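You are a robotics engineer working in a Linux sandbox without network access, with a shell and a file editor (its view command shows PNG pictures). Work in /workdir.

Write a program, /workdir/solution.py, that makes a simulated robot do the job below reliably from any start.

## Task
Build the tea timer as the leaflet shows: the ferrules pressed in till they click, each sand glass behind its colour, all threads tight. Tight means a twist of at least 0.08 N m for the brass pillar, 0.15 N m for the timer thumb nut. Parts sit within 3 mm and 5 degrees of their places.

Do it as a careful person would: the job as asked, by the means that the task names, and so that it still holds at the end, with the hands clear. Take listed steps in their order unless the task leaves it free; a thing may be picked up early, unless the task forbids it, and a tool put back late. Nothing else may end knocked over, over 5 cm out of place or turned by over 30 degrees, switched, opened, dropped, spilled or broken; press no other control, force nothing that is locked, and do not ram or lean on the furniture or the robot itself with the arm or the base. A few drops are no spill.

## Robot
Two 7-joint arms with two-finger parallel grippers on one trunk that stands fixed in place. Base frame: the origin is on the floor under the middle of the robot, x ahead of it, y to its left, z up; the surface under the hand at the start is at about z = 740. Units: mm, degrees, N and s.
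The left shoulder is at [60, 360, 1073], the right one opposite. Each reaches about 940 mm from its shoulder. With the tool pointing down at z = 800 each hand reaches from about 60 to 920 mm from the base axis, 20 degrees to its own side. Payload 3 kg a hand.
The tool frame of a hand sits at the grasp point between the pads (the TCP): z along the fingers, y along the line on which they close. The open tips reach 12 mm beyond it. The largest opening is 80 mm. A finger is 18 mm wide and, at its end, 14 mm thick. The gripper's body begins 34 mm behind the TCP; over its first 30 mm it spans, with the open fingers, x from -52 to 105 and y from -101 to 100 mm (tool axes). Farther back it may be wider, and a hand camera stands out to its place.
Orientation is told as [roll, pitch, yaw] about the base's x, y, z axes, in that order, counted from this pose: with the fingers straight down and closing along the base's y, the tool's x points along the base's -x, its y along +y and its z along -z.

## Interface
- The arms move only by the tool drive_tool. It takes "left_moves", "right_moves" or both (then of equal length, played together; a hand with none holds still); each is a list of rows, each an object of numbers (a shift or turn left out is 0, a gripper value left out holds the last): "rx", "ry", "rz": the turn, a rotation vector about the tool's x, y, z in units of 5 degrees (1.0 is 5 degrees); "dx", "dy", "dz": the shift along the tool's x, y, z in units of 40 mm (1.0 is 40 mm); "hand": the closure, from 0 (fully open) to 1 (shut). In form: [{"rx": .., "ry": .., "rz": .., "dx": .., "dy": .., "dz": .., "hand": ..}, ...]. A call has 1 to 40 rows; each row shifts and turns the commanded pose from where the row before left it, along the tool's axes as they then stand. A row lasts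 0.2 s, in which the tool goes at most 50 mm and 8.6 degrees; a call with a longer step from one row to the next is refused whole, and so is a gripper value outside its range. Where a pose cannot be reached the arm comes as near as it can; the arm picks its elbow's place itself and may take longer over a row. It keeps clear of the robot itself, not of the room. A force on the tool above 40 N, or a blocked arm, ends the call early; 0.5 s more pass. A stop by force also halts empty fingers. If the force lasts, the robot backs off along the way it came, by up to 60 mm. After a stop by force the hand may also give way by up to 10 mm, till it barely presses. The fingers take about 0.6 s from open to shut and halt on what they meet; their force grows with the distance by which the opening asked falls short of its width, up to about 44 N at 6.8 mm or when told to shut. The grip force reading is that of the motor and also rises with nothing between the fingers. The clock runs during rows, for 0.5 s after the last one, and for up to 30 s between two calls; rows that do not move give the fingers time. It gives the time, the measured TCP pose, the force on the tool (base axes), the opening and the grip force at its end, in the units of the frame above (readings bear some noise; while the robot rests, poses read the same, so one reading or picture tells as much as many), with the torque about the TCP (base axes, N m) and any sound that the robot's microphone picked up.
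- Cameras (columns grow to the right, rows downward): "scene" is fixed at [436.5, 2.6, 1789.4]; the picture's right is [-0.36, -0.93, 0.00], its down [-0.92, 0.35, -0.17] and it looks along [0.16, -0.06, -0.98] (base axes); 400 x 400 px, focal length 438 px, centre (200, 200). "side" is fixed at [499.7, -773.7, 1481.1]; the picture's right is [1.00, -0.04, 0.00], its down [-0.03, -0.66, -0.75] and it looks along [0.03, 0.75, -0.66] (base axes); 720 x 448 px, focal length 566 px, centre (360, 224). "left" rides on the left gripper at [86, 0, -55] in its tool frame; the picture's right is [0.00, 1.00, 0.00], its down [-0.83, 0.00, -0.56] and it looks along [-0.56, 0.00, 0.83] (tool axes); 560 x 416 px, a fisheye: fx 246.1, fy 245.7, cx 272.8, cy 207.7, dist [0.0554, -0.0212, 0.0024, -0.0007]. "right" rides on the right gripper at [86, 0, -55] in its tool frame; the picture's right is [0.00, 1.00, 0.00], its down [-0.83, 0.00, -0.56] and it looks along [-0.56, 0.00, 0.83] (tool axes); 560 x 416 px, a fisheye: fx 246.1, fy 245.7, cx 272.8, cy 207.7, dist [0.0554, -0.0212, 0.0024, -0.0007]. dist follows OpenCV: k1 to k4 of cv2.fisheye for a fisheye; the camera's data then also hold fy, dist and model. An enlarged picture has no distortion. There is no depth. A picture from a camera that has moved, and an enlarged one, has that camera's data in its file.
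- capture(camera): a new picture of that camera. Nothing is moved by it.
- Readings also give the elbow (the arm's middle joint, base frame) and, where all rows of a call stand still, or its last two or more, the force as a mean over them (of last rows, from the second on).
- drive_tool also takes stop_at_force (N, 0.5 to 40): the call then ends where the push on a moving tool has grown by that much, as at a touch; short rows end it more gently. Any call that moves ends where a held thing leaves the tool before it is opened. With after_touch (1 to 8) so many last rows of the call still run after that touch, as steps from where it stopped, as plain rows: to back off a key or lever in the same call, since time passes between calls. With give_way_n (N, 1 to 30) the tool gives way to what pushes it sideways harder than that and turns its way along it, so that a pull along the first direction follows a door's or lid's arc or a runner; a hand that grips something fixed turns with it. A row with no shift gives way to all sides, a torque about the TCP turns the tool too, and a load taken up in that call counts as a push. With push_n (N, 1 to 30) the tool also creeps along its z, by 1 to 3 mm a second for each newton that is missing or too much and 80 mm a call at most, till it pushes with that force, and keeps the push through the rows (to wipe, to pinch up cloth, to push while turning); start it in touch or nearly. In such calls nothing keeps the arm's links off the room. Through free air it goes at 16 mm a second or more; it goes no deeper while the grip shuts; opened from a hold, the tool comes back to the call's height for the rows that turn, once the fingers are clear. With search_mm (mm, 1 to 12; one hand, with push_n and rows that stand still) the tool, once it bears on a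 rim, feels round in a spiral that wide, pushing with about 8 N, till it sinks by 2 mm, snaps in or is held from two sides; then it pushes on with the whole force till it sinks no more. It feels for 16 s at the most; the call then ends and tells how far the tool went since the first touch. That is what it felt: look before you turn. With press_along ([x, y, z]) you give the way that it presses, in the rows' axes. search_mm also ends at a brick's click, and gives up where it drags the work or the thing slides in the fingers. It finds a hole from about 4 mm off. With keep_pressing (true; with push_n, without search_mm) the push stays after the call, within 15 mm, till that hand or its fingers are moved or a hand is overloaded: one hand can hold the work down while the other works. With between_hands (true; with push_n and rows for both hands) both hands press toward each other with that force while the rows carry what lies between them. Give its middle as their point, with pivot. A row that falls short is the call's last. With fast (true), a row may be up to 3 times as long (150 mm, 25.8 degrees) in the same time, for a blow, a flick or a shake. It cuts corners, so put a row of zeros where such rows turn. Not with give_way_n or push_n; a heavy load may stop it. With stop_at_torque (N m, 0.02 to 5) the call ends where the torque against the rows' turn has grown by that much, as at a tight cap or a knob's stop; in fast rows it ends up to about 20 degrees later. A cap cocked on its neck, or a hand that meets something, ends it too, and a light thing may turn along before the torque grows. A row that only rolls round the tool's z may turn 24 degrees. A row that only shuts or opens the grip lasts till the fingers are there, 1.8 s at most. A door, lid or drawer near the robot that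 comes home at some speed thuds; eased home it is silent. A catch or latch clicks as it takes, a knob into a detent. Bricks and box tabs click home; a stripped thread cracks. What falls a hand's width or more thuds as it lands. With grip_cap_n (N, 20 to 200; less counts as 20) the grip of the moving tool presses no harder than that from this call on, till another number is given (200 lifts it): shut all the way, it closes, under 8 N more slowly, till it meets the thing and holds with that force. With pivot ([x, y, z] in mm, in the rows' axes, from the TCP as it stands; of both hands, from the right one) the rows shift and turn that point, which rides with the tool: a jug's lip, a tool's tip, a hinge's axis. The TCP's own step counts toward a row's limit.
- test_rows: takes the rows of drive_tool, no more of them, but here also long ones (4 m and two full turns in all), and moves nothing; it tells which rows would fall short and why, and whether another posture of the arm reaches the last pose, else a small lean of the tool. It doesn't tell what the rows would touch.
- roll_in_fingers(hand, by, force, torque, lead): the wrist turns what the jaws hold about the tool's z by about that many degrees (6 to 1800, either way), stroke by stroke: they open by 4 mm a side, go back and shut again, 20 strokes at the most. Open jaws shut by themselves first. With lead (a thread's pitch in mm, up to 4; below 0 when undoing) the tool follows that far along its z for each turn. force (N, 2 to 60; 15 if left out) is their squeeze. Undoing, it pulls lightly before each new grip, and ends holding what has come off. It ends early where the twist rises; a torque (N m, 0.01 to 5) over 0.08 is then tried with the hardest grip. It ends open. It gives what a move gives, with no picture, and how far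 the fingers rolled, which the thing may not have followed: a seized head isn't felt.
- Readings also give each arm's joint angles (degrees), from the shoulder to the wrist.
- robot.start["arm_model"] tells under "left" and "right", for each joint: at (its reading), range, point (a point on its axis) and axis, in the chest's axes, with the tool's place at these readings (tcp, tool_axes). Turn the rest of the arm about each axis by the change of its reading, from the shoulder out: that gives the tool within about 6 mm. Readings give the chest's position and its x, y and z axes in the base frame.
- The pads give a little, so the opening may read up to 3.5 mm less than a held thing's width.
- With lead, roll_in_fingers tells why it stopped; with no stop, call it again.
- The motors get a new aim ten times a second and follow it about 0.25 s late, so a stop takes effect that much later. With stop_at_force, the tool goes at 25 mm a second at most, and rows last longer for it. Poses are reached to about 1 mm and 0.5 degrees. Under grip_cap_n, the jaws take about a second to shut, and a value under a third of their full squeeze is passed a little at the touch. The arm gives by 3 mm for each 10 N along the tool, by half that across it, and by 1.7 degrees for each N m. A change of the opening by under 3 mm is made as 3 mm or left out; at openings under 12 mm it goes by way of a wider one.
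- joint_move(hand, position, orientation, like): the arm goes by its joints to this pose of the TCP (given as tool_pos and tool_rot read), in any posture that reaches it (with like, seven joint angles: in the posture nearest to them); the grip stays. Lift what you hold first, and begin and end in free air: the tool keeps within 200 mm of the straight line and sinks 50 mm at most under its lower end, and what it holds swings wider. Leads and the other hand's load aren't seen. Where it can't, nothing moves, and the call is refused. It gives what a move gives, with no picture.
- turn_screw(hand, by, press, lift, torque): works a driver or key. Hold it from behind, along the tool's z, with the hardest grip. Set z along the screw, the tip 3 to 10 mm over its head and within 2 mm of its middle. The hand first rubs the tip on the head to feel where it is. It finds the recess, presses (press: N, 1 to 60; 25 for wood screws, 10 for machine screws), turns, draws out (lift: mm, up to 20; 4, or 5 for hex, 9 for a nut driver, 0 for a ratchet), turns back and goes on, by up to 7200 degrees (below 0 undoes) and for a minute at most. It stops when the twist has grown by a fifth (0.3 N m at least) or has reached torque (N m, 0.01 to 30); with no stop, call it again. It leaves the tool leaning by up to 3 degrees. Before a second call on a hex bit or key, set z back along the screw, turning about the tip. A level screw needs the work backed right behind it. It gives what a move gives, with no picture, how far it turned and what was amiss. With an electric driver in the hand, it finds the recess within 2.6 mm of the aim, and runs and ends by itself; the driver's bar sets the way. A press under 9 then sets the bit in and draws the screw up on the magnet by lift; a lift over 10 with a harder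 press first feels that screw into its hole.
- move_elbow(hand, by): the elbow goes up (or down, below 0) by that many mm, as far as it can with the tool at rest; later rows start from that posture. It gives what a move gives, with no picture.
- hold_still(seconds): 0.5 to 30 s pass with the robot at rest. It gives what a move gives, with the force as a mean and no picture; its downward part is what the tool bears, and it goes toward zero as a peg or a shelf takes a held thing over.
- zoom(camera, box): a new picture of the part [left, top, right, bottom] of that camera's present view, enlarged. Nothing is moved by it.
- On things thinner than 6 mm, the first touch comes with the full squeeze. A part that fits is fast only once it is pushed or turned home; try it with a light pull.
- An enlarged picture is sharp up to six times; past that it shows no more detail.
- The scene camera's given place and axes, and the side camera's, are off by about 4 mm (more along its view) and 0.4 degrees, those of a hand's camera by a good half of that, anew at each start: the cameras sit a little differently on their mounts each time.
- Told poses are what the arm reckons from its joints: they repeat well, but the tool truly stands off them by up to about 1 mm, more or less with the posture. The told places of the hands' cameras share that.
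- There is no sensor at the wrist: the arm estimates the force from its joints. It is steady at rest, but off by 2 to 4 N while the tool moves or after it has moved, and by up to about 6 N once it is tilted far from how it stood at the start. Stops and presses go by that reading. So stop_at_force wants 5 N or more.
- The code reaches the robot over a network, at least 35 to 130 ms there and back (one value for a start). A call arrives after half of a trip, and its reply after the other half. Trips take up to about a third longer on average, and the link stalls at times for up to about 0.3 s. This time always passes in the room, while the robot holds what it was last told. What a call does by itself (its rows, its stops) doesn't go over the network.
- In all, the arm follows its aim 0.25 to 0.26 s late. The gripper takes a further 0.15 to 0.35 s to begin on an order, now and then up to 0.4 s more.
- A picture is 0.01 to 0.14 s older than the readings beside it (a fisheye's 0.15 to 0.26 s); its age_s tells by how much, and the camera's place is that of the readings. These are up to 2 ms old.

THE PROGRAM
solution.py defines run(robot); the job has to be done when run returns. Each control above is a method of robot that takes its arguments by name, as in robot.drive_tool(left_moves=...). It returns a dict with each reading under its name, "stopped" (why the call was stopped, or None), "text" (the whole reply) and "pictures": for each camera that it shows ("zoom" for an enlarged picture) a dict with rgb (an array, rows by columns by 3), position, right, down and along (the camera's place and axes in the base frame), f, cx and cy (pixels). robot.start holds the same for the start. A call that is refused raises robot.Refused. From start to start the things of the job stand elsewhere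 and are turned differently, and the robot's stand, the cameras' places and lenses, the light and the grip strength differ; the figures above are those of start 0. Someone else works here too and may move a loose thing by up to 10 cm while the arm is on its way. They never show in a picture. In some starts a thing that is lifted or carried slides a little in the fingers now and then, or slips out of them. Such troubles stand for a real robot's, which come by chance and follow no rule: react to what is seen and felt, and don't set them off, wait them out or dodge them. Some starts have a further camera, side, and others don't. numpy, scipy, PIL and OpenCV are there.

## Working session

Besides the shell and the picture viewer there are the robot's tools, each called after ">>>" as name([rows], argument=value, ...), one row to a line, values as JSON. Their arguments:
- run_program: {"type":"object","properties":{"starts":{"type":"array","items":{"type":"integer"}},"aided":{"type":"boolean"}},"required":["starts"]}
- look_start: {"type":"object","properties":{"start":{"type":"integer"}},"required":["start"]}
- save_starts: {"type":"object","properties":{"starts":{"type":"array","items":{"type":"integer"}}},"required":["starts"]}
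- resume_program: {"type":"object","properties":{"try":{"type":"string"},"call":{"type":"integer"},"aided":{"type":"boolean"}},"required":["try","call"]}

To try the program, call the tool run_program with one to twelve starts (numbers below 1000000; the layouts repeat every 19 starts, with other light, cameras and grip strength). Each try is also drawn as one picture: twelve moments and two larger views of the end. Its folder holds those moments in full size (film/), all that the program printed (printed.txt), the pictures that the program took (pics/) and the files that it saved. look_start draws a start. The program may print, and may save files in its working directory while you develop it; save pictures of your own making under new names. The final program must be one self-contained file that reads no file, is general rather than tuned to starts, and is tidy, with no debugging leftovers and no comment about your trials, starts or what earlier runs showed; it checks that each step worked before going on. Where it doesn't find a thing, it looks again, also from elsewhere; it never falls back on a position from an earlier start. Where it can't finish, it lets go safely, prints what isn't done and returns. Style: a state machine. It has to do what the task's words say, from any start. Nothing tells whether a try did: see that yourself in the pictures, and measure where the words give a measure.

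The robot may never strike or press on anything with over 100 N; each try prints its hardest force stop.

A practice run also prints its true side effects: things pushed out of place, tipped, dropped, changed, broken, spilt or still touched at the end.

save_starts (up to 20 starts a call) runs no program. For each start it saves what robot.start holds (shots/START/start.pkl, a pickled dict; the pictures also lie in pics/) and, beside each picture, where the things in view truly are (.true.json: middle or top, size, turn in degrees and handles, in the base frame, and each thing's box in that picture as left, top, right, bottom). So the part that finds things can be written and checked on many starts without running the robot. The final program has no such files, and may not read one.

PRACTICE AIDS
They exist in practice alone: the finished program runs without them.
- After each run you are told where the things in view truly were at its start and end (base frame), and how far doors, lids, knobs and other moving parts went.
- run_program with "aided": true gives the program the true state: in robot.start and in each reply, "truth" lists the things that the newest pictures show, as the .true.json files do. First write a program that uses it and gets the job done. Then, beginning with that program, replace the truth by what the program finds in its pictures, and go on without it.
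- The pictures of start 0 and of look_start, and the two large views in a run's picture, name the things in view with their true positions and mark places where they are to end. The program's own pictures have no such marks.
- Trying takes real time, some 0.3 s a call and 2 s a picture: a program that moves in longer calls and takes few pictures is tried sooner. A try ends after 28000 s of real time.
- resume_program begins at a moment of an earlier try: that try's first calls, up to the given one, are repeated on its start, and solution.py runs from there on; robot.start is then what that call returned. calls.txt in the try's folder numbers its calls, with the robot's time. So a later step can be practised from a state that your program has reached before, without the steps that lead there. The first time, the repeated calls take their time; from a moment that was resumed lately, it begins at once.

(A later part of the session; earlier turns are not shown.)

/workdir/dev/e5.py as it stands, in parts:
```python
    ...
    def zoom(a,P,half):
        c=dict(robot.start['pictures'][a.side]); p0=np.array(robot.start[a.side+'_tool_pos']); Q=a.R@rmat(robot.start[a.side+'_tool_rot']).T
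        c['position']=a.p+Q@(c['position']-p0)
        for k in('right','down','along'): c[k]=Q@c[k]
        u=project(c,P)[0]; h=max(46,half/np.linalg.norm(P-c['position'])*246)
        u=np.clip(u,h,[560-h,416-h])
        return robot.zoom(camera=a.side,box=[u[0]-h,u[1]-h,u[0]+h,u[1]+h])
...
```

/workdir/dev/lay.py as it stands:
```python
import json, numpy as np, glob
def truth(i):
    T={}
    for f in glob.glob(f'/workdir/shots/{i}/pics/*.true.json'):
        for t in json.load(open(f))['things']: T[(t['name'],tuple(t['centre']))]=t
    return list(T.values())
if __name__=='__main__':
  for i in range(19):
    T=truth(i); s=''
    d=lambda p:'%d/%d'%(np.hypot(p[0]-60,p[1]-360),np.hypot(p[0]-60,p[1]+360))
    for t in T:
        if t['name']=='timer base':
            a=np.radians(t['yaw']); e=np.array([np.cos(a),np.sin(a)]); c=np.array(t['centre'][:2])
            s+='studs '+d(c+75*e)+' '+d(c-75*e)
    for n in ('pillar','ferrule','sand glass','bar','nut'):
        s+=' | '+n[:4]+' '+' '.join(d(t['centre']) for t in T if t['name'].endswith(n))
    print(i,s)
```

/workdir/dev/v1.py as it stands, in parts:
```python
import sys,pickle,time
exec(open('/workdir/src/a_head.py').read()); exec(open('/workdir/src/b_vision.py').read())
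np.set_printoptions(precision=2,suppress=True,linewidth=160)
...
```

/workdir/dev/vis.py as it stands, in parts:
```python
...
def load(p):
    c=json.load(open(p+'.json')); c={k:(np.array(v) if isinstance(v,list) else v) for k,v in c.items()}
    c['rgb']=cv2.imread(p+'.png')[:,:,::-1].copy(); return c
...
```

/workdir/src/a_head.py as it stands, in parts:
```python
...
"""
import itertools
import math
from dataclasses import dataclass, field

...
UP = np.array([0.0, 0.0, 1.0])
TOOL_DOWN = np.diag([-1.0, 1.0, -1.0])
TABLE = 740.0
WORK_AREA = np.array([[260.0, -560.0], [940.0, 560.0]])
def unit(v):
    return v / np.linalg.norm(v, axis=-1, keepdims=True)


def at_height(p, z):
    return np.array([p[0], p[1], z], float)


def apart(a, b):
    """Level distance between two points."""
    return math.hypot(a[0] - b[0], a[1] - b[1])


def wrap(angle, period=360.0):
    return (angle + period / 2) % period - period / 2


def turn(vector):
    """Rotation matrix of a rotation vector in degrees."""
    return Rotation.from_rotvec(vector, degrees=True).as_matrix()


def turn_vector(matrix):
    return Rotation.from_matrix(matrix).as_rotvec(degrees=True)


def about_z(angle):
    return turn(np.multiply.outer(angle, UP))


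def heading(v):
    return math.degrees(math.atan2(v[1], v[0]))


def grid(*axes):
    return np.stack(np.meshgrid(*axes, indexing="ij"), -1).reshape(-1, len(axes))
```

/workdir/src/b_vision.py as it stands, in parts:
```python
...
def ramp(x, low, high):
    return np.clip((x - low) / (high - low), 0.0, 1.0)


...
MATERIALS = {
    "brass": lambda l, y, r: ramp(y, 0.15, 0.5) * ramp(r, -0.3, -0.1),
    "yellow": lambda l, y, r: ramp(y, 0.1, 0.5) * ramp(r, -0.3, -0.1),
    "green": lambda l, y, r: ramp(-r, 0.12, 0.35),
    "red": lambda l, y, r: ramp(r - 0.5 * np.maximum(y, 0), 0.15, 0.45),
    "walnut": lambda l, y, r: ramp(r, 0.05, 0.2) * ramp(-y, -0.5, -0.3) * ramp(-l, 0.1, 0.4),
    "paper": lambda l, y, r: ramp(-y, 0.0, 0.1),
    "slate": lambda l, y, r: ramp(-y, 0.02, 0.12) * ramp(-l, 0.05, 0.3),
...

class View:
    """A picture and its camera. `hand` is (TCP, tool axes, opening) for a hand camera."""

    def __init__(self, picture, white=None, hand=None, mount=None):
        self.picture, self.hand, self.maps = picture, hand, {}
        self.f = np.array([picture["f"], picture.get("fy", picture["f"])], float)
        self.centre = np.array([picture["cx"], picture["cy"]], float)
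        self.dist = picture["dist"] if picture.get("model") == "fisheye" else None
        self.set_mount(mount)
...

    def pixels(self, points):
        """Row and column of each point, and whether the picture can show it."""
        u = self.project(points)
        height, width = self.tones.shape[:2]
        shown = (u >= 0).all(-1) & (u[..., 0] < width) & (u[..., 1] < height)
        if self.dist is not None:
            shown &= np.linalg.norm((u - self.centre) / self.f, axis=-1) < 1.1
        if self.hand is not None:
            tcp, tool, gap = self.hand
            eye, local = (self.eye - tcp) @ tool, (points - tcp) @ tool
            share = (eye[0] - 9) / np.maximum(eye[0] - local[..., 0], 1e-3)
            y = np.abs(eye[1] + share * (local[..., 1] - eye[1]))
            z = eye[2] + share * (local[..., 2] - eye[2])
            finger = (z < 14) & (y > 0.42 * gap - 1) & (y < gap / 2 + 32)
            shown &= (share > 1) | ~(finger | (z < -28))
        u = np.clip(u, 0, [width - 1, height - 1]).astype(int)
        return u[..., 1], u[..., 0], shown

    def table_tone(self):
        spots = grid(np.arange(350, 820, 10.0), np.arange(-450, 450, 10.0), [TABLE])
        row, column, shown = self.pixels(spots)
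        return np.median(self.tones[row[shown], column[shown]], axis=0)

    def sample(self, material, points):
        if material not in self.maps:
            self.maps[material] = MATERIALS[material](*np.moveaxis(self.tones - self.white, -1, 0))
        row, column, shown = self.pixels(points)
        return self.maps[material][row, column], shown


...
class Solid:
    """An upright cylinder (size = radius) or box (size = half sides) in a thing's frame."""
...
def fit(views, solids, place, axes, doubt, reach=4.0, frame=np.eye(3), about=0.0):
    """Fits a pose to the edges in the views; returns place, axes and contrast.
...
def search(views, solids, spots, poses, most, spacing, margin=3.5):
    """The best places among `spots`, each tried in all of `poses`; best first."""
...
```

```bash
cd /workdir/src; python - <<'E'
s=open('b_vision.py').read()
a=s.index('class View:'); b=s.index('    def pixels(')
s=s[:a]+'''class Camera:
    """A pinhole or fisheye camera, from a picture's data."""

    def __init__(self, picture):
        self.f = np.array([picture["f"], picture.get("fy", picture["f"])], float)
        self.centre = np.array([picture["cx"], picture["cy"]], float)
        self.dist = picture["dist"] if picture.get("model") == "fisheye" else None
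        self.size = np.array(picture["rgb"].shape[1::-1])
        self.eye = np.array(picture["position"], float)
        self.axes = np.array([picture[k] for k in ("right", "down", "along")], float)

    def project(self, points):
        local = (points - self.eye) @ self.axes.T
        across, depth = local[..., :2], local[..., 2:]
        if self.dist is None:
            return self.centre + self.f * across / np.maximum(depth, 1e-3)
        radius = np.linalg.norm(across, axis=-1, keepdims=True) + 1e-9
        angle = np.arctan2(radius, depth)
        bent = angle * np.polyval([*self.dist[::-1], 1.0], angle ** 2)
        return self.centre + self.f * across * bent / radius


class View(Camera):
    """A picture in which points of the room can be looked up.

    `white` is the table's tone in this camera; `hand` is the TCP, the tool's axes
    and the opening, for a camera that rides on a hand.
    """

    def __init__(self, picture, white=None, hand=None):
        super().__init__(picture)
        self.hand, self.maps, self.told = hand, {}, (self.eye, self.axes)
        rgb = cv2.GaussianBlur(picture["rgb"].astype(np.float32), (0, 0), 0.7)
        red, green, blue = np.moveaxis(np.log(rgb + 10), -1, 0)
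        self.tones = np.stack([green, green - blue, red - green], -1)
        self.white = self.table_tone() if white is None else white

    def remount(self, mount):
        """Corrects the camera's told place by a shift and a turn in the tool's axes."""
        tool = self.hand[1]
        self.eye = self.told[0] + tool @ mount[:3]
        self.axes = self.told[1] @ turn(tool @ mount[3:]).T
        return self

'''+s[b:]
s=s.replace('''        height, width = self.tones.shape[:2]
        shown = (u >= 0).all(-1) & (u[..., 0] < width) & (u[..., 1] < height)
''','''        shown = ((u >= 0) & (u < self.size)).all(-1)
''').replace("np.clip(u, 0, [width - 1, height - 1])","np.clip(u, 0, self.size - 1)")
s=s.replace('''            self.maps[material] = MATERIALS[material](*np.moveaxis(self.tones - self.white, -1, 0))
''','''            gain = 1.6 if self.white[0] > math.log(255) else 1.0  # overexposure washes colours out
            tones = (self.tones - self.white) * [1.0, gain, gain]
            self.maps[material] = MATERIALS[material](*np.moveaxis(tones, -1, 0))
''')
s=s.replace('''    "paper":''','''    "beech": lambda l, y, r: ramp(y, 0.04, 0.15) * ramp(r, 0.02, 0.1) * ramp(l, -0.8, -0.55),
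    "paper":''')
open('b_vision.py','w').write(s)
s=open('a_head.py').read()
s=s.replace("import itertools\nimport math\nfrom dataclasses import dataclass, field","import enum\nimport itertools\nimport math\nfrom dataclasses import dataclass")
open('a_head.py','w').write(s)
E
cat > c_kit.py <<'E'


# ---------------------------------------------------------------- the kit

def surface(size, low, high, at=(0.0, 0.0)):
    """Points on an upright cylinder (size = radius) or on the top of a box (half sides)."""
    if np.isscalar(size):
        ring = size * about_z(np.arange(0, 360, 30.0))[:, :, 0]
        levels = np.linspace(low, high, 2 + int(high - low) // 12)
        points = (ring + np.multiply.outer(levels, UP)[:, None]).reshape(-1, 3)
    else:
        points = grid(*[np.linspace(-s, s, 2 + int(s / 5.5)) for s in size], [high])
    return points + [*at, 0.0]


@dataclass
class Kind:
    solids: list            # how it looks
    points: np.ndarray      # the room that it takes
    count: int = 1
    rest: float = TABLE     # the height of its origin as it is laid out
    period: float = 0.0     # the turn after which it looks the same; 0 if it is round
    grip: float = 0.0       # the height above its foot at which it is held
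    width: float = 0.0      # its width there
    squeeze: float = 200.0  # the most that the fingers may press it with


def sand_glass(colour):
    return Kind([Solid(colour, 9.8, 69.8, 88.7)], surface(10, 0, 90),
                rest=746, grip=82, width=19.6, squeeze=20)


SLOT_LINE = 6.0
DOTS = [Solid(colour, 9, 22, 22, (u, -25))
        for colour, u in (("green", -37), ("yellow", 0), ("red", 37))]
DOT_PLACES = np.array([[*dot.at, dot.high] for dot in DOTS])
STUDS = np.array([[-78, SLOT_LINE, 0.0], [78, SLOT_LINE, 0.0]])

# In the order in which they are looked for: the plainest first.
KINDS = {
    "base": Kind(DOTS + [Solid("slate", (98, 40), 1, 22)],
                 np.vstack([surface((98, 40), 0, 22)] + [surface(3, 22, 32, s[:2]) for s in STUDS]),
                 period=360),
    "bar": Kind([Solid("walnut", (94.6, 18), 1, 14)], surface((95, 18), 0, 15),
                period=180, grip=13, width=35.8),
    "pillar": Kind([Solid("brass", 6.55, 20, 60, edges="sides"),
                    Solid("brass", 9, 0.5, 12, edges="low"),
                    Solid("brass", 9, 76, 82, edges="high"),
                    Solid("brass", 8.5, 75, 81, edges="sides"),
                    Solid("brass", 2.85, 92, 107, edges="high sides")],
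                   np.vstack([surface(9, 0, 82), surface(3, 82, 108)]),
                   count=2, rest=750, grip=81, width=17.5),
    "ferrule": Kind([Solid("brass", 13, 0, 18, edges="low high"),
                     Solid("brass", 12.6, 1, 17, edges="sides")],
                    surface(13.5, 0, 18), count=3, grip=22, width=26),
    "green glass": sand_glass("green"),
    "red glass": sand_glass("red"),
    "yellow glass": sand_glass("yellow"),
    "nut": Kind([Solid("brass", 10.6, 5, 16.5)], surface(11, 0, 17), count=2, grip=17, width=21.2),
    "holder": Kind([Solid("beech", (85, 30), 0, 24)], surface((85, 30), 0, 24), period=180),
    "board": Kind([Solid("beech", (70, 35), 0, 10)], surface((70, 35), 0, 14), period=180),
    "leaflet": Kind([Solid("paper", (164, 210), 0, 0.5)],
                    grid(np.arange(-164, 165, 14.0), np.arange(-230, 231, 14.0), [8.0]), rest=873),
}
LEAFLET_LEAN = 54.0


@dataclass(eq=False)
class Thing:
    name: str
    place: np.ndarray
    axes: np.ndarray

    @property
    def kind(self):
        return KINDS[self.name]

    @property
    def yaw(self):
        return heading(self.axes[:, 0])

    def to_room(self, points):
        return points @ self.axes.T + self.place

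    def points(self):
        return self.to_room(self.kind.points)


@dataclass(eq=False)
class Step:
    """One part to be fitted. The heights are those of the part's foot."""
    name: str
    along: float         # its slot's place along the base
    entry: float         # where it meets the rim or the stud's tip
    landed: float        # where it rests once it has been put in
    home: float          # where it ends
    torque: float = 0.0  # the twist that it is screwed to
    done: bool = False

    def on(self, base, height=None):
        slot = base.to_room(np.array([self.along, SLOT_LINE, 0.0]))
        return Thing(self.name, at_height(slot, self.home if height is None else height), base.axes)


def leaflet_steps():
    ends = STUDS[:, 0]
    return ([Step("pillar", u, 772, 766, 762, torque=0.16) for u in ends]
            + [Step("ferrule", dot.at[0], 762, 756.5, 755) for dot in DOTS]
            + [Step(dot.material + " glass", dot.at[0], 773, 759, 759) for dot in DOTS]
            + [Step("bar", 0, 870, 844, 844)]
            + [Step("nut", u, 870, 865, 859, torque=0.25) for u in ends])


def candidates(views, name):
    """Likely poses of things of one kind that stand on the table, best first."""
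    kind = KINDS[name]
    if name == "leaflet":
        spots = grid(np.arange(760, 1150, 10.0), np.arange(-400, 400, 20.0), [kind.rest])
        poses = about_z(np.arange(-32, 33, 4.0)) @ turn([0, -LEAFLET_LEAN, 0])
        return search(views, kind.solids, spots, poses, 1, 0, margin=10)
    pitch = 7.0 if kind.period == 180 else 3.5
    spots = grid(*[np.arange(low, high, pitch) for low, high in WORK_AREA.T], [kind.rest])
    poses = about_z(np.arange(0, kind.period or 1, 6.0))
    found = search(views, kind.solids, spots, poses, kind.count + 6 * (not kind.period), 18,
                   margin=5.0 if kind.period else 3.5)
    doubt = [5, 5, 0, 0, 0, 4 if kind.period else 0]
    return [fit(views, kind.solids, place, axes, doubt, 6)[:2] + (score,) for place, axes, score in found]


def find_things(views, wanted, fitted):
    """Up to wanted[name] things of each kind; `fitted(base)` gives those already on the base."""
    things = []
    for name in KINDS:
        for place, axes, score in candidates(views, name) if wanted[name] else []:
            thing = Thing(name, place, axes)
            others = [t for t in things if t.name not in ("holder", "board", "leaflet")]
            if name in ("holder", "board", "leaflet"):
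                free, least = True, 0.25
            else:
                others += [part for t in others if t.name == "base" for part in fitted(t)]
                free = all(np.linalg.norm((t.points() - place)[:, :2], axis=1).min() > 14 for t in others)
                least = 0.35 if thing.kind.period else 0.55 if name == "ferrule" else 0.45
            if free and score > least and sum(t.name == name for t in things) < wanted[name]:
                things.append(thing)
    return things


def calibrate(views, base):
    """Finds a hand camera's mounting error from views of the base's dots.

    Returns the mount, the base and the remaining error in mm.
    """
    marks = []
    for view in views:
        place, axes, _ = fit([view], DOTS, base.place, base.axes, [6, 6, 0, 0, 0, 4], 9)
        for dot, local in zip(DOTS, DOT_PLACES):
            spot, _, score = fit([view], [dot], place, axes, [3, 3, 0, 0, 0, 0], 2)
            if score > 0.4:
                marks.append((view, local, view.project(spot + axes @ local)))

    def moved(x):
        return Thing("base", base.place + [x[6], x[7], 0], about_z(x[8]) @ base.axes)

    def errors(x):
        result, shifted = [], moved(x)
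        for view, local, pixel in marks:
            spot = shifted.to_room(local)
            miss = view.remount(x[:6]).project(spot) - pixel
            result += list(miss * np.linalg.norm(spot - view.eye) / view.f)
        return np.r_[result, x[:3] * 0.12, x[3:6] * 1.2]

    if len(marks) < 2 * len(views):
        return None, base, math.inf
    x = least_squares(errors, np.zeros(9), loss="soft_l1", f_scale=0.3).x
    return x[:6], moved(x), math.sqrt(np.mean(errors(x)[:-6] ** 2))
E
cat > d_arm.py <<'E'


# ---------------------------------------------------------------- the arms

class Trouble(Exception):
    """A step did not go as planned."""


def tool_axes(angles):
    return Rotation.from_euler("xyz", angles, degrees=True).as_matrix() @ TOOL_DOWN


def tool_angles(axes, yaw):
    """Roll, pitch and yaw of the tool, with the yaw counted on from the given one."""
    angles = Rotation.from_matrix(axes @ TOOL_DOWN).as_euler("xyz", degrees=True)
    angles[2] = yaw + wrap(angles[2] - yaw)
    return angles


class Arm:
    """One arm with its gripper and camera; keeps track of the commanded pose."""

    def __init__(self, robot, side):
        self.robot, self.side = robot, side
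        self.sign = 1 if side == "left" else -1
        start = robot.start
        self.shoulder = (np.array(start["chest position"])
                         + np.array(start["arm_model"][side]["point"][1]) @ np.array(start["chest axes"]))
        self.mount, self.calibrated, self.white, self.clicks = np.zeros(6), False, None, 0
        self.read(start)
        self.adopt()
        self.lens = Camera(start["pictures"][side])
        self.lens.eye = (self.lens.eye - self.place) @ self.axes
        self.lens.axes = self.lens.axes @ self.axes

    def read(self, reply):
        self.place = np.array(reply[self.side + "_tool_pos"], float)
        self.axes = tool_axes(reply[self.side + "_tool_rot"])
        self.gap = reply[self.side + "_finger_gap"]
        self.wrist = reply[self.side + "_joint angles"][6]
        self.clicks += sum(line.startswith("heard") and ("snap" in line or "click" in line)
                           for line in reply["text"].splitlines())
        return reply

    def adopt(self):
        """Takes the measured pose as the commanded one."""
        self.aim = self.place.copy()
        self.angles = tool_angles(self.axes, heading(self.place - self.shoulder) + self.sign * self.wrist)

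    def drive(self, rows, **options):
        """Plays rows; returns why they were stopped, or None."""
        for first in range(0, len(rows), 40):
            reply = self.robot.drive_tool(**{self.side + "_moves": rows[first:first + 40]}, **options)
            if self.read(reply)["stopped"]:
                self.adopt()
                return reply["stopped"]
        return None

    def move(self, place, angles=None, step=35.0, opening=None, **options):
        """Goes in a straight line; returns why it was stopped, or None."""
        place = np.array(place, float)
        angles = self.angles if angles is None else np.array(angles, float)
        count = max(1, math.ceil(np.linalg.norm(place - self.aim) / step),
                    math.ceil(np.abs(angles - self.angles).sum() / 8))
        path = zip(np.linspace(self.aim, place, count + 1), tool_axes(np.linspace(self.angles, angles, count + 1)))
        rows = []
        for (p0, r0), (p1, r1) in itertools.pairwise(path):
            values = np.r_[(p1 - p0) @ r0 / 40, turn_vector(r0.T @ r1) / 5]
            rows.append(dict(zip(("dx", "dy", "dz", "rx", "ry", "rz"), values.tolist())))
        if opening is not None:
            rows[0]["hand"] = 1 - opening / 80
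        self.aim, self.angles = place, angles
        return self.drive(rows, **options)

    def go(self, place, angles=None, **options):
        """A move through free air, which has to arrive."""
        stopped = self.move(place, angles, **options)
        if stopped or np.linalg.norm(self.place - place) > 5:
            self.adopt()
            raise Trouble(f"the {self.side} arm did not arrive: {stopped or 'out of reach'}")

    def travel(self, place, angles, opening=None):
        """Goes up to the height of `place` first, if that is higher, then across."""
        if self.aim[2] < place[2] - 3:
            self.go(at_height(self.aim, place[2]))
        self.go(place, angles, opening=opening)

    def lower(self, place, angles=None):
        """A move near other things, which ends at a touch."""
        if self.move(place, angles, step=5, stop_at_force=9):
            self.go(place, angles, step=3, stop_at_force=7)

    def feel_down(self, height, force=6.0, step=1.5):
        """Sinks slowly to a height; returns whether something stopped it."""
        return bool(self.move(at_height(self.aim, height), step=step, stop_at_force=force))

    def fingers(self, opening, squeeze=200.0):
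        self.drive([{"hand": 1 - opening / 80}, {}], grip_cap_n=squeeze)

    def roll(self, angle, torque):
        """Screws by strokes; returns how far the fingers rolled, and whether the twist was reached."""
        reply = self.read(self.robot.roll_in_fingers(hand=self.side, by=angle, force=20, torque=torque,
                                                     lead=math.copysign(1, angle)))
        self.adopt()
        return reply["fingers rolled"], "torque asked" in (reply["stopped"] or "")

    def look(self, points=None, margin=0.0):
        """The hand camera's whole picture, or an enlarged one of these points."""
        self.drive([{}])
        if points is None:
            picture = self.robot.capture(camera=self.side)["pictures"][self.side]
        else:
            local = (points - self.place) @ self.axes
            pixels = self.lens.project(local)
            extra = (margin * self.lens.f[0] / np.linalg.norm(local - self.lens.eye, axis=1))[:, None]
            low, high = (pixels - extra).min(0), (pixels + extra).max(0)
            half = np.clip((high - low).max() / 2, 46, self.lens.size.min() / 2 - 1)
            middle = np.clip((low + high) / 2, half + 0.5, self.lens.size - half - 0.5)
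            box = np.r_[middle - half, middle + half].tolist()
            picture = self.robot.zoom(camera=self.side, box=box)["pictures"]["zoom"]
        view = View(picture, self.white, (self.place, self.axes, self.gap)).remount(self.mount)
        self.white = view.white
        return view

    def park(self):
        self.travel(at_height(self.aim, max(self.aim[2], CLEAR_HEIGHT)), self.angles)
        self.go([420, 520 * self.sign, 1030], [0, 0, 0])


# ---------------------------------------------------------------- planning

CLEAR_HEIGHT = 915.0  # the fingers, and what they hold, travel above this
EASY_REACH, FULL_REACH, LEAST_REACH = 765.0, 790.0, 295.0
TILTS = (0, 12, -12, 22, -22, 32, -32)


def hand_boxes(opening):
    """The hand as boxes (low and high corner) in the tool's axes."""
    y = opening / 2
    boxes = [[(-20, -102, -60), (20, 102, -34)], [(-31, -102, -115), (31, 102, -60)],
             [(-52, -16, -82), (-30, 16, -45)], [(72, -14, -86), (112, 14, -48)],
             [(28, -6, -100), (80, 6, -68)], [(-48, -48, -260), (48, 48, -110)]]
    for width, low, high in ((14, -22, 12), (25, -34, -22)):
        boxes += [[(-9, y, low), (9, y + width, high)], [(-9, -y - width, low), (9, -y, high)]]
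    return np.array(boxes, float)


def crowding(places, axes, opening, obstacles):
    """For each pose of the hand, a cost of being near things; infinite for touching them."""
    low, high = hand_boxes(opening).transpose(1, 0, 2)
    near = obstacles[np.linalg.norm((obstacles - places.mean(0))[:, :2], axis=1)
                     < 150 + np.ptp(places, axis=0).max()]
    near = near[near[:, 2] > places[:, 2].min() - 45]
    local = ((near - places[:, None]) @ axes)[:, None]
    outside = np.maximum(np.abs(local - (low + high)[:, None] / 2) - (high - low)[:, None] / 2, 0)
    gaps = np.linalg.norm(outside, axis=-1).min(-1, initial=99.0)
    lowest = places[:, 2:] + np.minimum(axes[:, None, 2] * low, axes[:, None, 2] * high).sum(-1)
    touches = (gaps.min(1) < 2.0) | (lowest.min(1) < TABLE + 0.5)
    return np.where(touches, np.inf, 12 * np.exp(-gaps / 4).sum(1))


def straining(arm, places, axes, yaws):
    """For each pose, a cost of being near the arm's limits; infinite for being beyond them."""
    out = (places - arm.shoulder)[:, :2]
    distance = np.linalg.norm(out, axis=1) - 165 * (axes[:, :2, 2] * unit(out)).sum(1)
    wrist = arm.sign * (yaws - np.degrees(np.arctan2(out[:, 1], out[:, 0])))
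    allowed = (distance < FULL_REACH) & (distance > LEAST_REACH) & (wrist > -192) & (wrist < 102)
    return np.where(allowed, np.maximum(distance - EASY_REACH, 0) / 6 + np.abs(wrist + 20) / 300, np.inf)


def hiding(places, axes, targets, width, obstacles):
    """For each pose of the hand, how many of the targets its camera cannot see."""
    eyes, count = places + axes @ [86.0, 0.0, -55.0], 0
    for target in targets:
        near = obstacles[(obstacles[:, 2] > target[2] + 3) & (np.linalg.norm(obstacles - target, axis=1) < 220)]
        along = unit(eyes - target) @ (near - target).T
        aside = np.linalg.norm(near - target, axis=1) ** 2 - along ** 2
        count = count + ((along > 0) & (aside < width ** 2)).any(1)
    return count


@dataclass
class Hold:
    """How a part sits in a hand: its foot and its axes in the tool's axes, and the tool's tilt."""
    foot: np.ndarray
    axes: np.ndarray
    tilt: float

    @classmethod
    def planned(cls, kind, tilt, shift=0.0):
        level = tool_axes([0, -tilt, 0])
        return cls(-np.array([shift, 0, kind.grip]) @ level, level.T, tilt)

    def poses(self, target, yaws):
        """The tool's poses that put the part upright on `target`, at these yaws."""
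        axes = about_z(yaws) @ self.axes.T
        return target - axes @ self.foot, axes


def best_yaw(arm, hold, thing, obstacles, sights, rise):
    """The cost and the yaw of the best way to hold `thing` where it stands.

    From `rise` higher up, the camera should see the points in `sights`.
    """
    period = thing.kind.period
    yaws = thing.yaw + np.arange(-3, 4) * period if period else np.arange(-280, 281, 8.0)
    cost = straining(arm, *hold.poses(thing.place, yaws), yaws)
    yaws, cost = yaws[np.isfinite(cost)], cost[np.isfinite(cost)]
    if not len(yaws):
        return math.inf, 0.0
    places, axes = hold.poses(thing.place, yaws)
    cost += crowding(places, axes, thing.kind.width + FINGER_PLAY, obstacles)
    cost += 1.5 * hiding(places + rise * UP, axes, sights, 10.0, obstacles)
    return cost.min(), yaws[cost.argmin()]


FINGER_PLAY = 14.0  # how much wider than a part the fingers open round it
LOOK_RISE = 75.0    # how far above its grip a part is looked at


def cloud(things):
    return np.vstack([np.zeros((0, 3))] + [thing.points() for thing in things])


def slot_yaw(arm, hold, step, base, others):
    """The cost and the yaw of the best way to put a held part into its slot."""
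    part = step.on(base, step.landed)
    sights = base.to_room(DOT_PLACES)
    behind = part.to_room(part.kind.points + (step.entry - step.landed + 12) * UP)
    obstacles = cloud(others)
    cost, yaw = best_yaw(arm, hold, part, obstacles, np.vstack([sights, at_height(part.place, step.entry)]),
                         step.entry - step.landed + 12)
    return cost, yaw


@dataclass
class Plan:
    cost: float
    arm: Arm
    thing: Thing
    hold: Hold
    yaw: float


def plan_transfer(arms, step, base, loose, fitted):
    """The best part, arm and grasp for a step, or None."""
    plans = []
    for tilt in TILTS:
        for thing, arm in itertools.product([t for t in loose if t.name == step.name], arms):
            others = [t for t in loose if t is not thing] + [base] + fitted
            for shift in (0, 25, -25, 50, -50) if thing.kind.period else (0,):
                hold = Hold.planned(thing.kind, tilt, shift)
                sight = thing.to_room(thing.kind.points).mean(0)[None]
                cost, yaw = best_yaw(arm, hold, thing, cloud(others), sight, LOOK_RISE)
                if cost < math.inf:
                    cost += slot_yaw(arm, hold, step, base, others)[0] + abs(tilt) / 3 + abs(shift) / 8
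                    plans.append(Plan(cost, arm, thing, hold, yaw))
        if plans and min(plan.cost for plan in plans) < 6 + abs(tilt) / 3:
            break
    best = min(plans, key=lambda plan: plan.cost, default=None)
    return best if best and best.cost < math.inf else None


def whole_job_cost(arms, steps, base, loose):
    """The cost of the worst step, if the timer is built with the base at this place."""
    loose, fitted, worst = list(loose), [], 0.0
    for step in steps:
        plan = plan_transfer(arms, step, base, loose, fitted)
        if plan is None:
            return math.inf
        worst = max(worst, plan.cost - abs(plan.hold.tilt) / 3)
        loose.remove(plan.thing)
        fitted.append(step.on(base))
    return worst
E
cat > ../dev/p1.py <<'E'
import time,pickle,sys
for f in('a_head','b_vision','c_kit','d_arm'): exec(open(f'/workdir/src/{f}.py').read())
np.set_printoptions(precision=2,suppress=True,linewidth=160)
from lay import truth
class FakeRobot: pass
def tname(t):
    n=t['name'].split(); return n[0]+' glass' if n[-1]=='glass' else n[-1]
def world(i):
    st=pickle.load(open(f'/workdir/shots/{i}/start.pkl','rb')); r=FakeRobot(); r.start=st
    arms=[Arm(r,s) for s in('left','right')]; T=[]
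    seen=set()
    for t in truth(i)+truth(i+19):
        n=tname(t)
        if n in KINDS and n!='leaflet' and not any(x.name==n and apart(x.place,t['centre'])<5 for x in T): T.append(Thing(n,at_height(t['centre'],KINDS[n].rest),about_z(t['yaw'])))
    p,a,_=candidates([View(st['pictures']['scene'])],'leaflet')[0]; T.append(Thing('leaflet',p,a))
    base=[t for t in T if t.name=='base'][0]; T.remove(base)
    return arms,base,T
if __name__=='__main__':
  for i in range(19):
    arms,base,loose=world(i); fitted=[]; s=''; t0=time.time()
    for step in leaflet_steps():
        p=plan_transfer(arms,step,base,loose,fitted)
        if p is None: s+=f' {step.name[:3]}:--'; loose.remove([t for t in loose if t.name==step.name][0])
        else: s+=f' {step.name[:3]}:{p.arm.side[0]}{p.cost:.0f}'+(f't{p.hold.tilt}' if p.hold.tilt else '')+(f's{p.hold.foot[0]:.0f}' if step.name=='bar' and abs(p.hold.foot[0])>10 else ''); loose.remove(p.thing)
        fitted.append(step.on(base))
    print(i,s,'%.1fs'%(time.time()-t0))
E
cd ../dev; python p1.py
```

```text
0  pil:r0 pil:r0 fer:l18t-12 fer:l8 fer:l18t-12 gre:l1 yel:l0 red:l1 bar:r2 nut:l2 nut:l2 1.4s
1  pil:r0 pil:r0 fer:r18t-12 fer:r8 fer:l18t-12 gre:l1 yel:l1 red:l1 bar:r2 nut:r2 nut:r2 0.8s
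2  pil:r1 pil:r0 fer:r18t-12 fer:r8 fer:r18t-12 gre:l11t22 yel:l6t12 red:l2 bar:r3 nut:r3 nut:l2 0.9s
3  pil:r0 pil:r0 fer:r17t-12 fer:r8 fer:l18t-12 gre:l1 yel:l1 red:l2 bar:r2 nut:r2 nut:r2 1.3s
4  pil:r0 pil:r0 fer:r18t-12 fer:r8 fer:r17t-12 gre:l1 yel:r5t12 red:l11t22 bar:r2 nut:r2 nut:r2 1.1s
5  pil:r5t12 pil:r0 fer:r19t-12 fer:r8 fer:r18t-12 gre:l9t12 yel:l10t22 red:l2 bar:r2 nut:r9t12 nut:l5 1.0s
6  pil:r0 pil:r0 fer:r17t-12 fer:r8 fer:l18t-12 gre:l6t12 yel:l4 red:l3 bar:r2 nut:r2 nut:r2 1.0s
7  pil:r1 pil:l1 fer:l17t-12 fer:l8 fer:r17t-12 gre:l1 yel:l1 red:l2 bar:l2 nut:l2 nut:l2 1.2s
8  pil:r0 pil:r8t12 fer:r18t-12 fer:l8 fer:l19t-12 gre:l1 yel:l1 red:l2 bar:l2 nut:r2 nut:l14t22 1.2s
9  pil:r0 pil:r0 fer:r18t-12 fer:l8 fer:l18t-12 gre:l1 yel:l0 red:l1 bar:r2 nut:r2 nut:r2 1.0s
10  pil:r0 pil:r4t12 fer:r18t-12 fer:l8 fer:r18t-12 gre:l1 yel:l1 red:l2 bar:r2 nut:r2 nut:r6t12 1.0s
11  pil:r0 pil:r0 fer:r17t-12 fer:r8 fer:l18t-12 gre:l1 yel:l1 red:l2 bar:l3 nut:r2 nut:r2 0.9s
12  pil:r3 pil:r5t12 fer:l18t-12 fer:l8 fer:l17t-12 gre:l1 yel:l0 red:l1 bar:r2 nut:l2 nut:r2 1.0s
13  pil:r0 pil:l5t12 fer:r17t-12 fer:l8 fer:l24t-12 gre:l1 yel:l0 red:l2 bar:r2 nut:r2 nut:l2 0.7s
14  pil:r0 pil:r3 fer:r17t-12 fer:r8 fer:l18t-12 gre:l1 yel:l1 red:l2 bar:r2 nut:r2 nut:r4 0.8s
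15  pil:r0 pil:r0 fer:r17t-12 fer:r8 fer:r18t-12 gre:l1 yel:l1 red:l2 bar:r2 nut:r2 nut:r2 1.1s
16  pil:r0 pil:r0 fer:l18t-12 fer:r8 fer:l17t-12 gre:l1 yel:l0 red:l1 bar:r2 nut:l2 nut:l2 1.2s
17  pil:r11t22 pil:r2 fer:r23t-12 fer:r19t12 fer:r23t-12 gre:l13t32 yel:l9t12 red:l7t12 bar:r4 nut:r18t22 nut:l2 0.6s
18  pil:r0 pil:r0 fer:r18t-12 fer:r8 fer:r18t-12 gre:r5 yel:r1 red:r11t22 bar:r2 nut:r2 nut:r2 0.7s
```

```bash
cd /workdir/src; python - <<'E'
s=open('d_arm.py').read()
a=s.index('# ---------------------------------------------------------------- planning')
arm=s[:a].rstrip('\n')+'\n'
open('d_arm.py','w').write(arm)
s=open('c_kit.py').read()
s=s.replace('''    squeeze: float = 200.0  # the most that the fingers may press it with
''','''    squeeze: float = 200.0  # the most that the fingers may press it with
    held: list = None       # how it looks in the hand, if that differs
    sunk: list = None       # how it looks in its slot, if that differs
''')
s=s.replace('''    return Kind([Solid(colour, 9.8, 69.8, 88.7)], surface(10, 0, 90),
                rest=746, grip=82, width=19.6, squeeze=20)''','''    cap = Solid(colour, 9.8, 69.8, 88.7)
    return Kind([cap], surface(10, 0, 90), rest=746, grip=82, width=19.6, squeeze=20,
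                held=[cap, Solid(colour, 9.8, 1.3, 20.2, edges="low sides")])''')
s=s.replace('''count=3, grip=22, width=26),''','''count=3, grip=22, width=26,
                    sunk=[Solid("brass", 13, 0, 18, edges="high"),
                          Solid("brass", 12.6, 8, 17, edges="sides")]),''')
open('c_kit.py','w').write(s)
E
cat > e_plan.py <<'E'


# ---------------------------------------------------------------- planning

CLEAR_HEIGHT = 915.0  # the fingers, and what they hold, travel above this
EASY_REACH, FULL_REACH, LEAST_REACH = 750.0, 785.0, 295.0
FINGER_PLAY = 14.0    # how much wider than a part the fingers open round it
LOOK_RISE = 75.0      # how far above its grip a standing part is looked at
HOVER = 15.0          # how far above its slot a held part waits while the base is looked at
SOCKET_GRIP = 60.5    # the opening at which the fingertips fit into the outer sockets
TIGHT_SPOT = 30.0     # a cost above this calls for another way


def hand_boxes(opening):
    """The hand as boxes (low and high corner) in the tool's axes."""
    boxes = [[(-52, -16, -82), (-30, 16, -45)], [(72, -14, -86), (112, 14, -48)],
             [(28, -5, -100), (80, 5, -68)], [(-48, -48, -260), (48, 48, -110)]]
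    for x, low, high in ((20, -50, -34), (24, -70, -50), (29, -115, -70)):
        boxes.append([(-x, -102, low), (x, 102, high)])
    y = opening / 2
    for width, low, high in ((14, -22, 12), (25, -34, -22)):
        boxes += [[(-9, y, low), (9, y + width, high)], [(-9, -y - width, low), (9, -y, high)]]
    return np.array(boxes, float)


def cloud(things):
    return np.vstack([np.zeros((0, 3))] + [thing.points() for thing in things])


def crowding(places, axes, opening, obstacles):
    """For each pose of the hand, a cost of being near things; infinite for touching them."""
    low, high = hand_boxes(opening).transpose(1, 0, 2)
    near = obstacles[np.linalg.norm((obstacles - places.mean(0))[:, :2], axis=1)
                     < 150 + np.ptp(places, axis=0).max()]
    near = near[near[:, 2] > places[:, 2].min() - 45]
    local = ((near - places[:, None]) @ axes)[:, None]
    outside = np.maximum(np.abs(local - (low + high)[:, None] / 2) - (high - low)[:, None] / 2, 0)
    gaps = np.linalg.norm(outside, axis=-1).min(-1, initial=99.0)
    lowest = places[:, 2:] + np.minimum(axes[:, None, 2] * low, axes[:, None, 2] * high).sum(-1)
    touches = (gaps.min(1) < 2.0) | (lowest.min(1) < TABLE + 0.5)
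    return np.where(touches, np.inf, 12 * np.exp(-gaps / 4).sum(1))


def straining(arm, places, axes, yaws):
    """For each pose, a cost of being near the arm's limits; infinite for being beyond them."""
    out = (places - arm.shoulder)[:, :2]
    distance = np.linalg.norm(out, axis=1) - 165 * (axes[:, :2, 2] * unit(out)).sum(1)
    wrist = arm.sign * (yaws - np.degrees(np.arctan2(out[:, 1], out[:, 0])))
    allowed = (distance < FULL_REACH) & (distance > LEAST_REACH) & (wrist > -192) & (wrist < 102)
    return np.where(allowed, np.maximum(distance - EASY_REACH, 0) / 8 + np.abs(wrist + 20) / 300, np.inf)


def hiding(places, axes, targets, obstacles):
    """For each pose of the hand, how many of the targets its camera cannot see."""
    eyes, count = places + axes @ [86.0, 0.0, -55.0], 0
    for target in targets:
        near = obstacles - target
        near = near[(near[:, 2] > 3) & (np.linalg.norm(near, axis=1) < 220)]
        along = unit(eyes - target) @ near.T
        count = count + ((along > 0) & ((near ** 2).sum(1) - along ** 2 < 10.0 ** 2)).any(1)
    return count


@dataclass
class Hold:
    """How a part sits in a hand: its foot and its axes, in the tool's axes."""
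    foot: np.ndarray
    axes: np.ndarray

    @classmethod
    def planned(cls, kind, tilt=0.0, shift=0.0):
        level = tool_axes([0, -tilt, 0])
        return cls(-np.array([shift, 0, kind.grip]) @ level, level.T)

    def poses(self, target, yaws):
        """The tool's places and axes that stand the part upright on `target`, at these yaws."""
        axes = about_z(yaws) @ self.axes.T
        return target - axes @ self.foot, axes

    def pose(self, target, yaw):
        place, axes = self.poses(target, yaw)
        return place, tool_angles(axes, yaw)


def best_yaw(arm, hold, thing, others, sights, rise):
    """The cost and the yaw of the best way to hold `thing` where it stands.

    From `rise` higher up, the camera should see the points in `sights`.
    """
    period = thing.kind.period
    yaws = thing.yaw + (np.arange(-3, 4) * period if period else np.arange(-460, 461, 5.0))
    cost = straining(arm, *hold.poses(thing.place, yaws), yaws)
    yaws, cost = yaws[np.isfinite(cost)], cost[np.isfinite(cost)]
    if not len(yaws):
        return math.inf, 0.0
    places, axes = hold.poses(thing.place, yaws)
    obstacles = cloud(others)
    cost += crowding(places, axes, thing.kind.width + FINGER_PLAY, obstacles)
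    cost += 1.5 * hiding(places + rise * UP, axes, sights, np.vstack([obstacles, thing.points()[::3]])[:len(obstacles)])
    return cost.min(), yaws[cost.argmin()]


def slot_yaw(arm, hold, step, base, others):
    """The cost and the yaw of the best way to hold a part in its slot, with the dots in view."""
    part = step.on(base, step.landed)
    sights = np.vstack([base.to_room(DOT_PLACES), at_height(part.place, step.entry)])
    behind = Thing(step.name, at_height(part.place, step.entry + HOVER), part.axes)
    return best_yaw(arm, hold, part, others, sights, step.entry + HOVER - step.landed, [behind])


@dataclass
class Plan:
    cost: float
    arm: Arm
    thing: Thing
    hold: Hold
    yaw: float


def plan_transfer(arms, step, base, loose, fitted):
    """The best part, arm and grasp for a step, or None. The tool tilts only if it has to."""
    best = Plan(math.inf, None, None, None, 0.0)
    for tilt in (0, 12, -12, 22, -22, 32, -32):
        for thing, arm in itertools.product([t for t in loose if t.name == step.name], arms):
            others = [t for t in loose if t is not thing] + [base] + fitted
            for shift in (0, 25, -25, 50, -50) if thing.kind.period else (0,):
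                hold = Hold.planned(thing.kind, tilt, shift)
                cost, yaw = best_yaw(arm, hold, thing, others, thing.points().mean(0)[None], LOOK_RISE)
                cost += abs(tilt) / 4 + abs(shift) / 8
                if cost < best.cost:
                    cost += slot_yaw(arm, hold, step, base, others)[0]
                    best = min(best, Plan(cost, arm, thing, hold, yaw), key=lambda plan: plan.cost)
        if best.cost < TIGHT_SPOT:
            break
    return best if best.arm else None


def plan_visit(arms, step, base, others):
    """The best arm and yaw for working on a part in its slot from straight above, or None."""
    hold = Hold.planned(KINDS[step.name])
    plans = [Plan(cost + 0.5 * rank, arm, step.on(base), hold, yaw) for rank, arm in enumerate(arms)
             for cost, yaw in [slot_yaw(arm, hold, step, base, others)] if cost < math.inf]
    return min(plans, key=lambda plan: plan.cost, default=None)


def can_build(arms, steps, base, loose):
    """Whether every step has room and reach, with the base standing there."""
    loose, fitted = list(loose), []
    for step in steps:
        if not plan_visit(arms, step, base, loose + [base] + fitted):
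            return False
        if any(thing.name == step.name for thing in loose):
            plan = plan_transfer(arms, step, base, loose, fitted)
            if plan is None or plan.cost > TIGHT_SPOT + 8:
                return False
            loose.remove(plan.thing)
        fitted.append(step.on(base))
    return True


def plan_base_move(arms, steps, base, loose):
    """The nearest place for the base at which the timer can be built.

    Returns the arm, its yaw, the base at its new place and how high to lift it; or None.
    """
    obstacles = cloud(loose)
    moves = grid(np.arange(-240, 100, 12.0), np.arange(-204, 205, 12.0), np.arange(-90, 91, 10.0))
    costs = np.hypot(moves[:, 0], moves[:, 1]) + 1.2 * np.abs(moves[:, 2])
    studs = (STUDS @ about_z(base.yaw + moves[:, 2]).transpose(0, 2, 1))[..., :2] + (base.place[:2] + moves[:, :2])[:, None]
    reach = np.min([np.linalg.norm(studs - arm.shoulder[:2], axis=-1) for arm in arms], axis=0)
    moves = moves[reach.max(1) < EASY_REACH + 15][np.argsort(costs[reach.max(1) < EASY_REACH + 15])]

    def moved(move):
        return Thing("base", base.place + [move[0], move[1], 0], about_z(move[2]) @ base.axes)

    def top_under(thing, margin):
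        local = np.abs((obstacles - thing.place) @ thing.axes)
        return obstacles[(local[:, :2] < np.add((98, 40), margin)).all(1), 2].max(initial=TABLE)

    options = []
    for move in (m for m in moves if top_under(moved(m), 14) == TABLE):
        way = [moved(move * share) for share in np.linspace(0, 1, 9)]
        lift = max(top_under(thing, 5) for thing in way[1:]) - TABLE + 6
        places = np.array([thing.to_room(np.array([0, SLOT_LINE, 27.0])) for thing in way])
        for arm, side in itertools.product(arms, (-270, -90, 90, 270)) if lift < 32 else ():
            yaws = base.yaw + side + np.linspace(0, move[2], 9)
            axes = about_z(yaws) @ TOOL_DOWN
            cost = straining(arm, places, axes, yaws).max()
            if cost < math.inf:
                cost += crowding(places, axes, SOCKET_GRIP, obstacles).max()
                cost += math.hypot(*move[:2]) + 1.2 * abs(move[2]) + 40 * (lift > 6)
            if cost < math.inf:
                options.append((cost, arm, yaws[0], way[-1], lift))
        if len(options) > 400:
            break
    tried = []
    for _, arm, yaw, goal, lift in sorted(options, key=lambda option: option[0]):
        if len(tried) < 12 and all(np.abs(goal.to_room(STUDS) - studs).max() > 20 for studs in tried):
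            if can_build(arms, steps, goal, loose):
                return arm, yaw, goal, lift
            tried.append(goal.to_room(STUDS))
    return None
E
python - <<'E'
s=open('/workdir/src/e_plan.py').read()
s=s.replace("def best_yaw(arm, hold, thing, others, sights, rise):","def best_yaw(arm, hold, thing, others, sights, rise, screens=()):")
s=s.replace("From `rise` higher up, the camera should see the points in `sights`.","From `rise` higher up, the camera should see `sights` past the others and `screens`.")
s=s.replace("np.vstack([obstacles, thing.points()[::3]])[:len(obstacles)])","np.vstack([obstacles, cloud(screens)]))")
s=s.replace("""    sights = np.vstack([base.to_room(DOT_PLACES), at_height(part.place, step.entry)])
    behind = Thing(step.name, at_height(part.place, step.entry + HOVER), part.axes)
    return best_yaw(arm, hold, part, others, sights, step.entry + HOVER - step.landed, [behind])""","""    hovering = step.on(base, step.entry + HOVER)
    return best_yaw(arm, hold, part, others, base.to_room(DOT_PLACES),
                    hovering.place[2] - step.landed, [hovering])""")
open('/workdir/src/e_plan.py','w').write(s)
s=open('/workdir/dev/p1.py').read()
s=s.replace("'d_arm')","'d_arm','e_plan')")
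s=s.replace("""t0=time.time()
    for step""","""t0=time.time()
    if not can_build(arms,leaflet_steps(),base,loose):
        m=plan_base_move(arms,leaflet_steps(),base,loose)
        s+=' MOVE '+(str((m[0].side,m[1],(m[2].place-base.place)[:2],wrap(m[2].yaw-base.yaw),m[3])) if m else 'none')+' %.1fs\\n  '%(time.time()-t0)
        if m: base=m[2]
    for step""").replace("(f't{p.hold.tilt}' if p.hold.tilt else '')","(f't{tl(p):.0f}' if abs(tl(p))>1 else '')+f'/{wrap(slot_yaw(p.arm,p.hold,step,base,[t for t in loose if t is not p.thing]+[base]+fitted)[1]-base.yaw):.0f}'")
s=s.replace("if __name__","tl=lambda p:-tool_angles(p.hold.axes.T,0)[1]\nif __name__")
open('/workdir/dev/p1.py','w').write(s)
E
cd ../dev; python p1.py
```

```text
0  pil:r0/-100 pil:r0/-85 fer:r21/15 fer:l8/145 fer:l21/165 gre:l1/165 yel:l0/175 red:l0/175 bar:r5/-180 nut:r2/160 nut:l2/150 1.3s
1  pil:r0/55 pil:r0/45 fer:r21/15 fer:r8/40 fer:l21/165 gre:l1/5 yel:l1/10 red:l1/175 bar:r5/0 nut:r2/55 nut:r2/45 1.1s
2  pil:r3/-110 pil:r0/-100 fer:r21/15 fer:r8/145 fer:r21/165 gre:l10t22/160 yel:l7t12/155 red:l3/175 bar:r6/-180 nut:r4/160 nut:l2/155 0.9s
3  pil:r0/70 pil:r0/60 fer:r21/15 fer:r8/40 fer:l21/165 gre:l0/5 yel:l0/10 red:l1/175 bar:r5/0 nut:r2/70 nut:r2/60 1.1s
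4  pil:r0/120 pil:r0/105 fer:r21/15 fer:r8/140 fer:r21/165 gre:l2/5 yel:r5t12/155 red:l10t22/20 bar:r5/-180 nut:r2/120 nut:r2/105 1.0s
5  MOVE ('right', np.float64(94.0), array([-12., -24.]), -30.0, np.float64(6.0)) 4.1s
   pil:r2/-115 pil:r0/-105 fer:r21/15 fer:r8/145 fer:l21/165 gre:l8t22/160 yel:l9t22/155 red:l3/175 bar:r5/-180 nut:r4/160 nut:l10/150 4.7s
6  pil:r0/-75 pil:r2/-30 fer:r21/15 fer:r8/35 fer:l24/165 gre:l7t12/-150 yel:r6t12/25 red:l4/175 bar:r5/0 nut:r2/20 nut:r4/20 1.0s
7  pil:r2/150 pil:l3/35 fer:l21/15 fer:l8/40 fer:r21/165 gre:l1/5 yel:l0/10 red:l1/10 bar:l5/0 nut:l2/45 nut:l2/35 1.1s
8  pil:r0/60 pil:r7t22/35 fer:l21/15 fer:l8/35 fer:l22/165 gre:l0/5 yel:l1/10 red:l1/175 bar:l5/0 nut:r2/60 nut:l14t22/20 1.1s
9  pil:r0/10 pil:r2/-15 fer:r21/15 fer:l8/145 fer:l21/165 gre:l1/-165 yel:l0/175 red:l0/175 bar:r5/0 nut:r2/20 nut:r2/20 1.0s
10  pil:r0/65 pil:r5t12/40 fer:r21/15 fer:l8/35 fer:l22/165 gre:l1/5 yel:l0/10 red:l1/175 bar:r5/0 nut:r2/65 nut:r7t12/50 1.0s
11  pil:r0/50 pil:r0/40 fer:r21/15 fer:r8/40 fer:l22/165 gre:l1/5 yel:l1/10 red:l1/175 bar:l6/0 nut:r2/50 nut:r2/40 0.9s
12  pil:r4/-120 pil:r5t12/-105 fer:l21/15 fer:l8/140 fer:l21/165 gre:l1/165 yel:l0/175 red:l0/175 bar:r5/-180 nut:l2/145 nut:r2/160 1.1s
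13  pil:r0/10 pil:l6t12/-105 fer:r21/15 fer:r8/35 fer:l23/165 gre:l1/-165 yel:l0/175 red:l0/175 bar:r5/0 nut:r2/20 nut:l2/160 1.0s
14  pil:r0/10 pil:r4/0 fer:r21/15 fer:r8/35 fer:l21/165 gre:l1/5 yel:l1/175 red:l1/175 bar:r5/0 nut:r2/20 nut:r5/20 1.0s
15  pil:r0/60 pil:r0/50 fer:r21/15 fer:r8/40 fer:l21/165 gre:l0/5 yel:l1/10 red:l1/175 bar:r5/0 nut:r2/60 nut:r2/50 1.3s
16  pil:r0/-145 pil:r0/-105 fer:l21/15 fer:l8/140 fer:r21/165 gre:l1/5 yel:l0/175 red:l1/175 bar:r5/-180 nut:l2/110 nut:l2/100 1.3s
17  MOVE ('right', np.float64(98.0), array([-84., -24.]), 0.0, np.float64(6.0)) 2.3s
   pil:r1/-145 pil:r4/-105 fer:r21/15 fer:l10/140 fer:l21/165 gre:l7t12/155 yel:l4t12/155 red:l7t12/170 bar:r5/-180 nut:r6/160 nut:l2/115 2.6s
18  pil:r0/10 pil:r0/10 fer:r21/15 fer:r8/35 fer:r21/165 gre:r5t12/160 yel:r1/10 red:r9t22/20 bar:r5/0 nut:r2/20 nut:r2/20 0.8s
```

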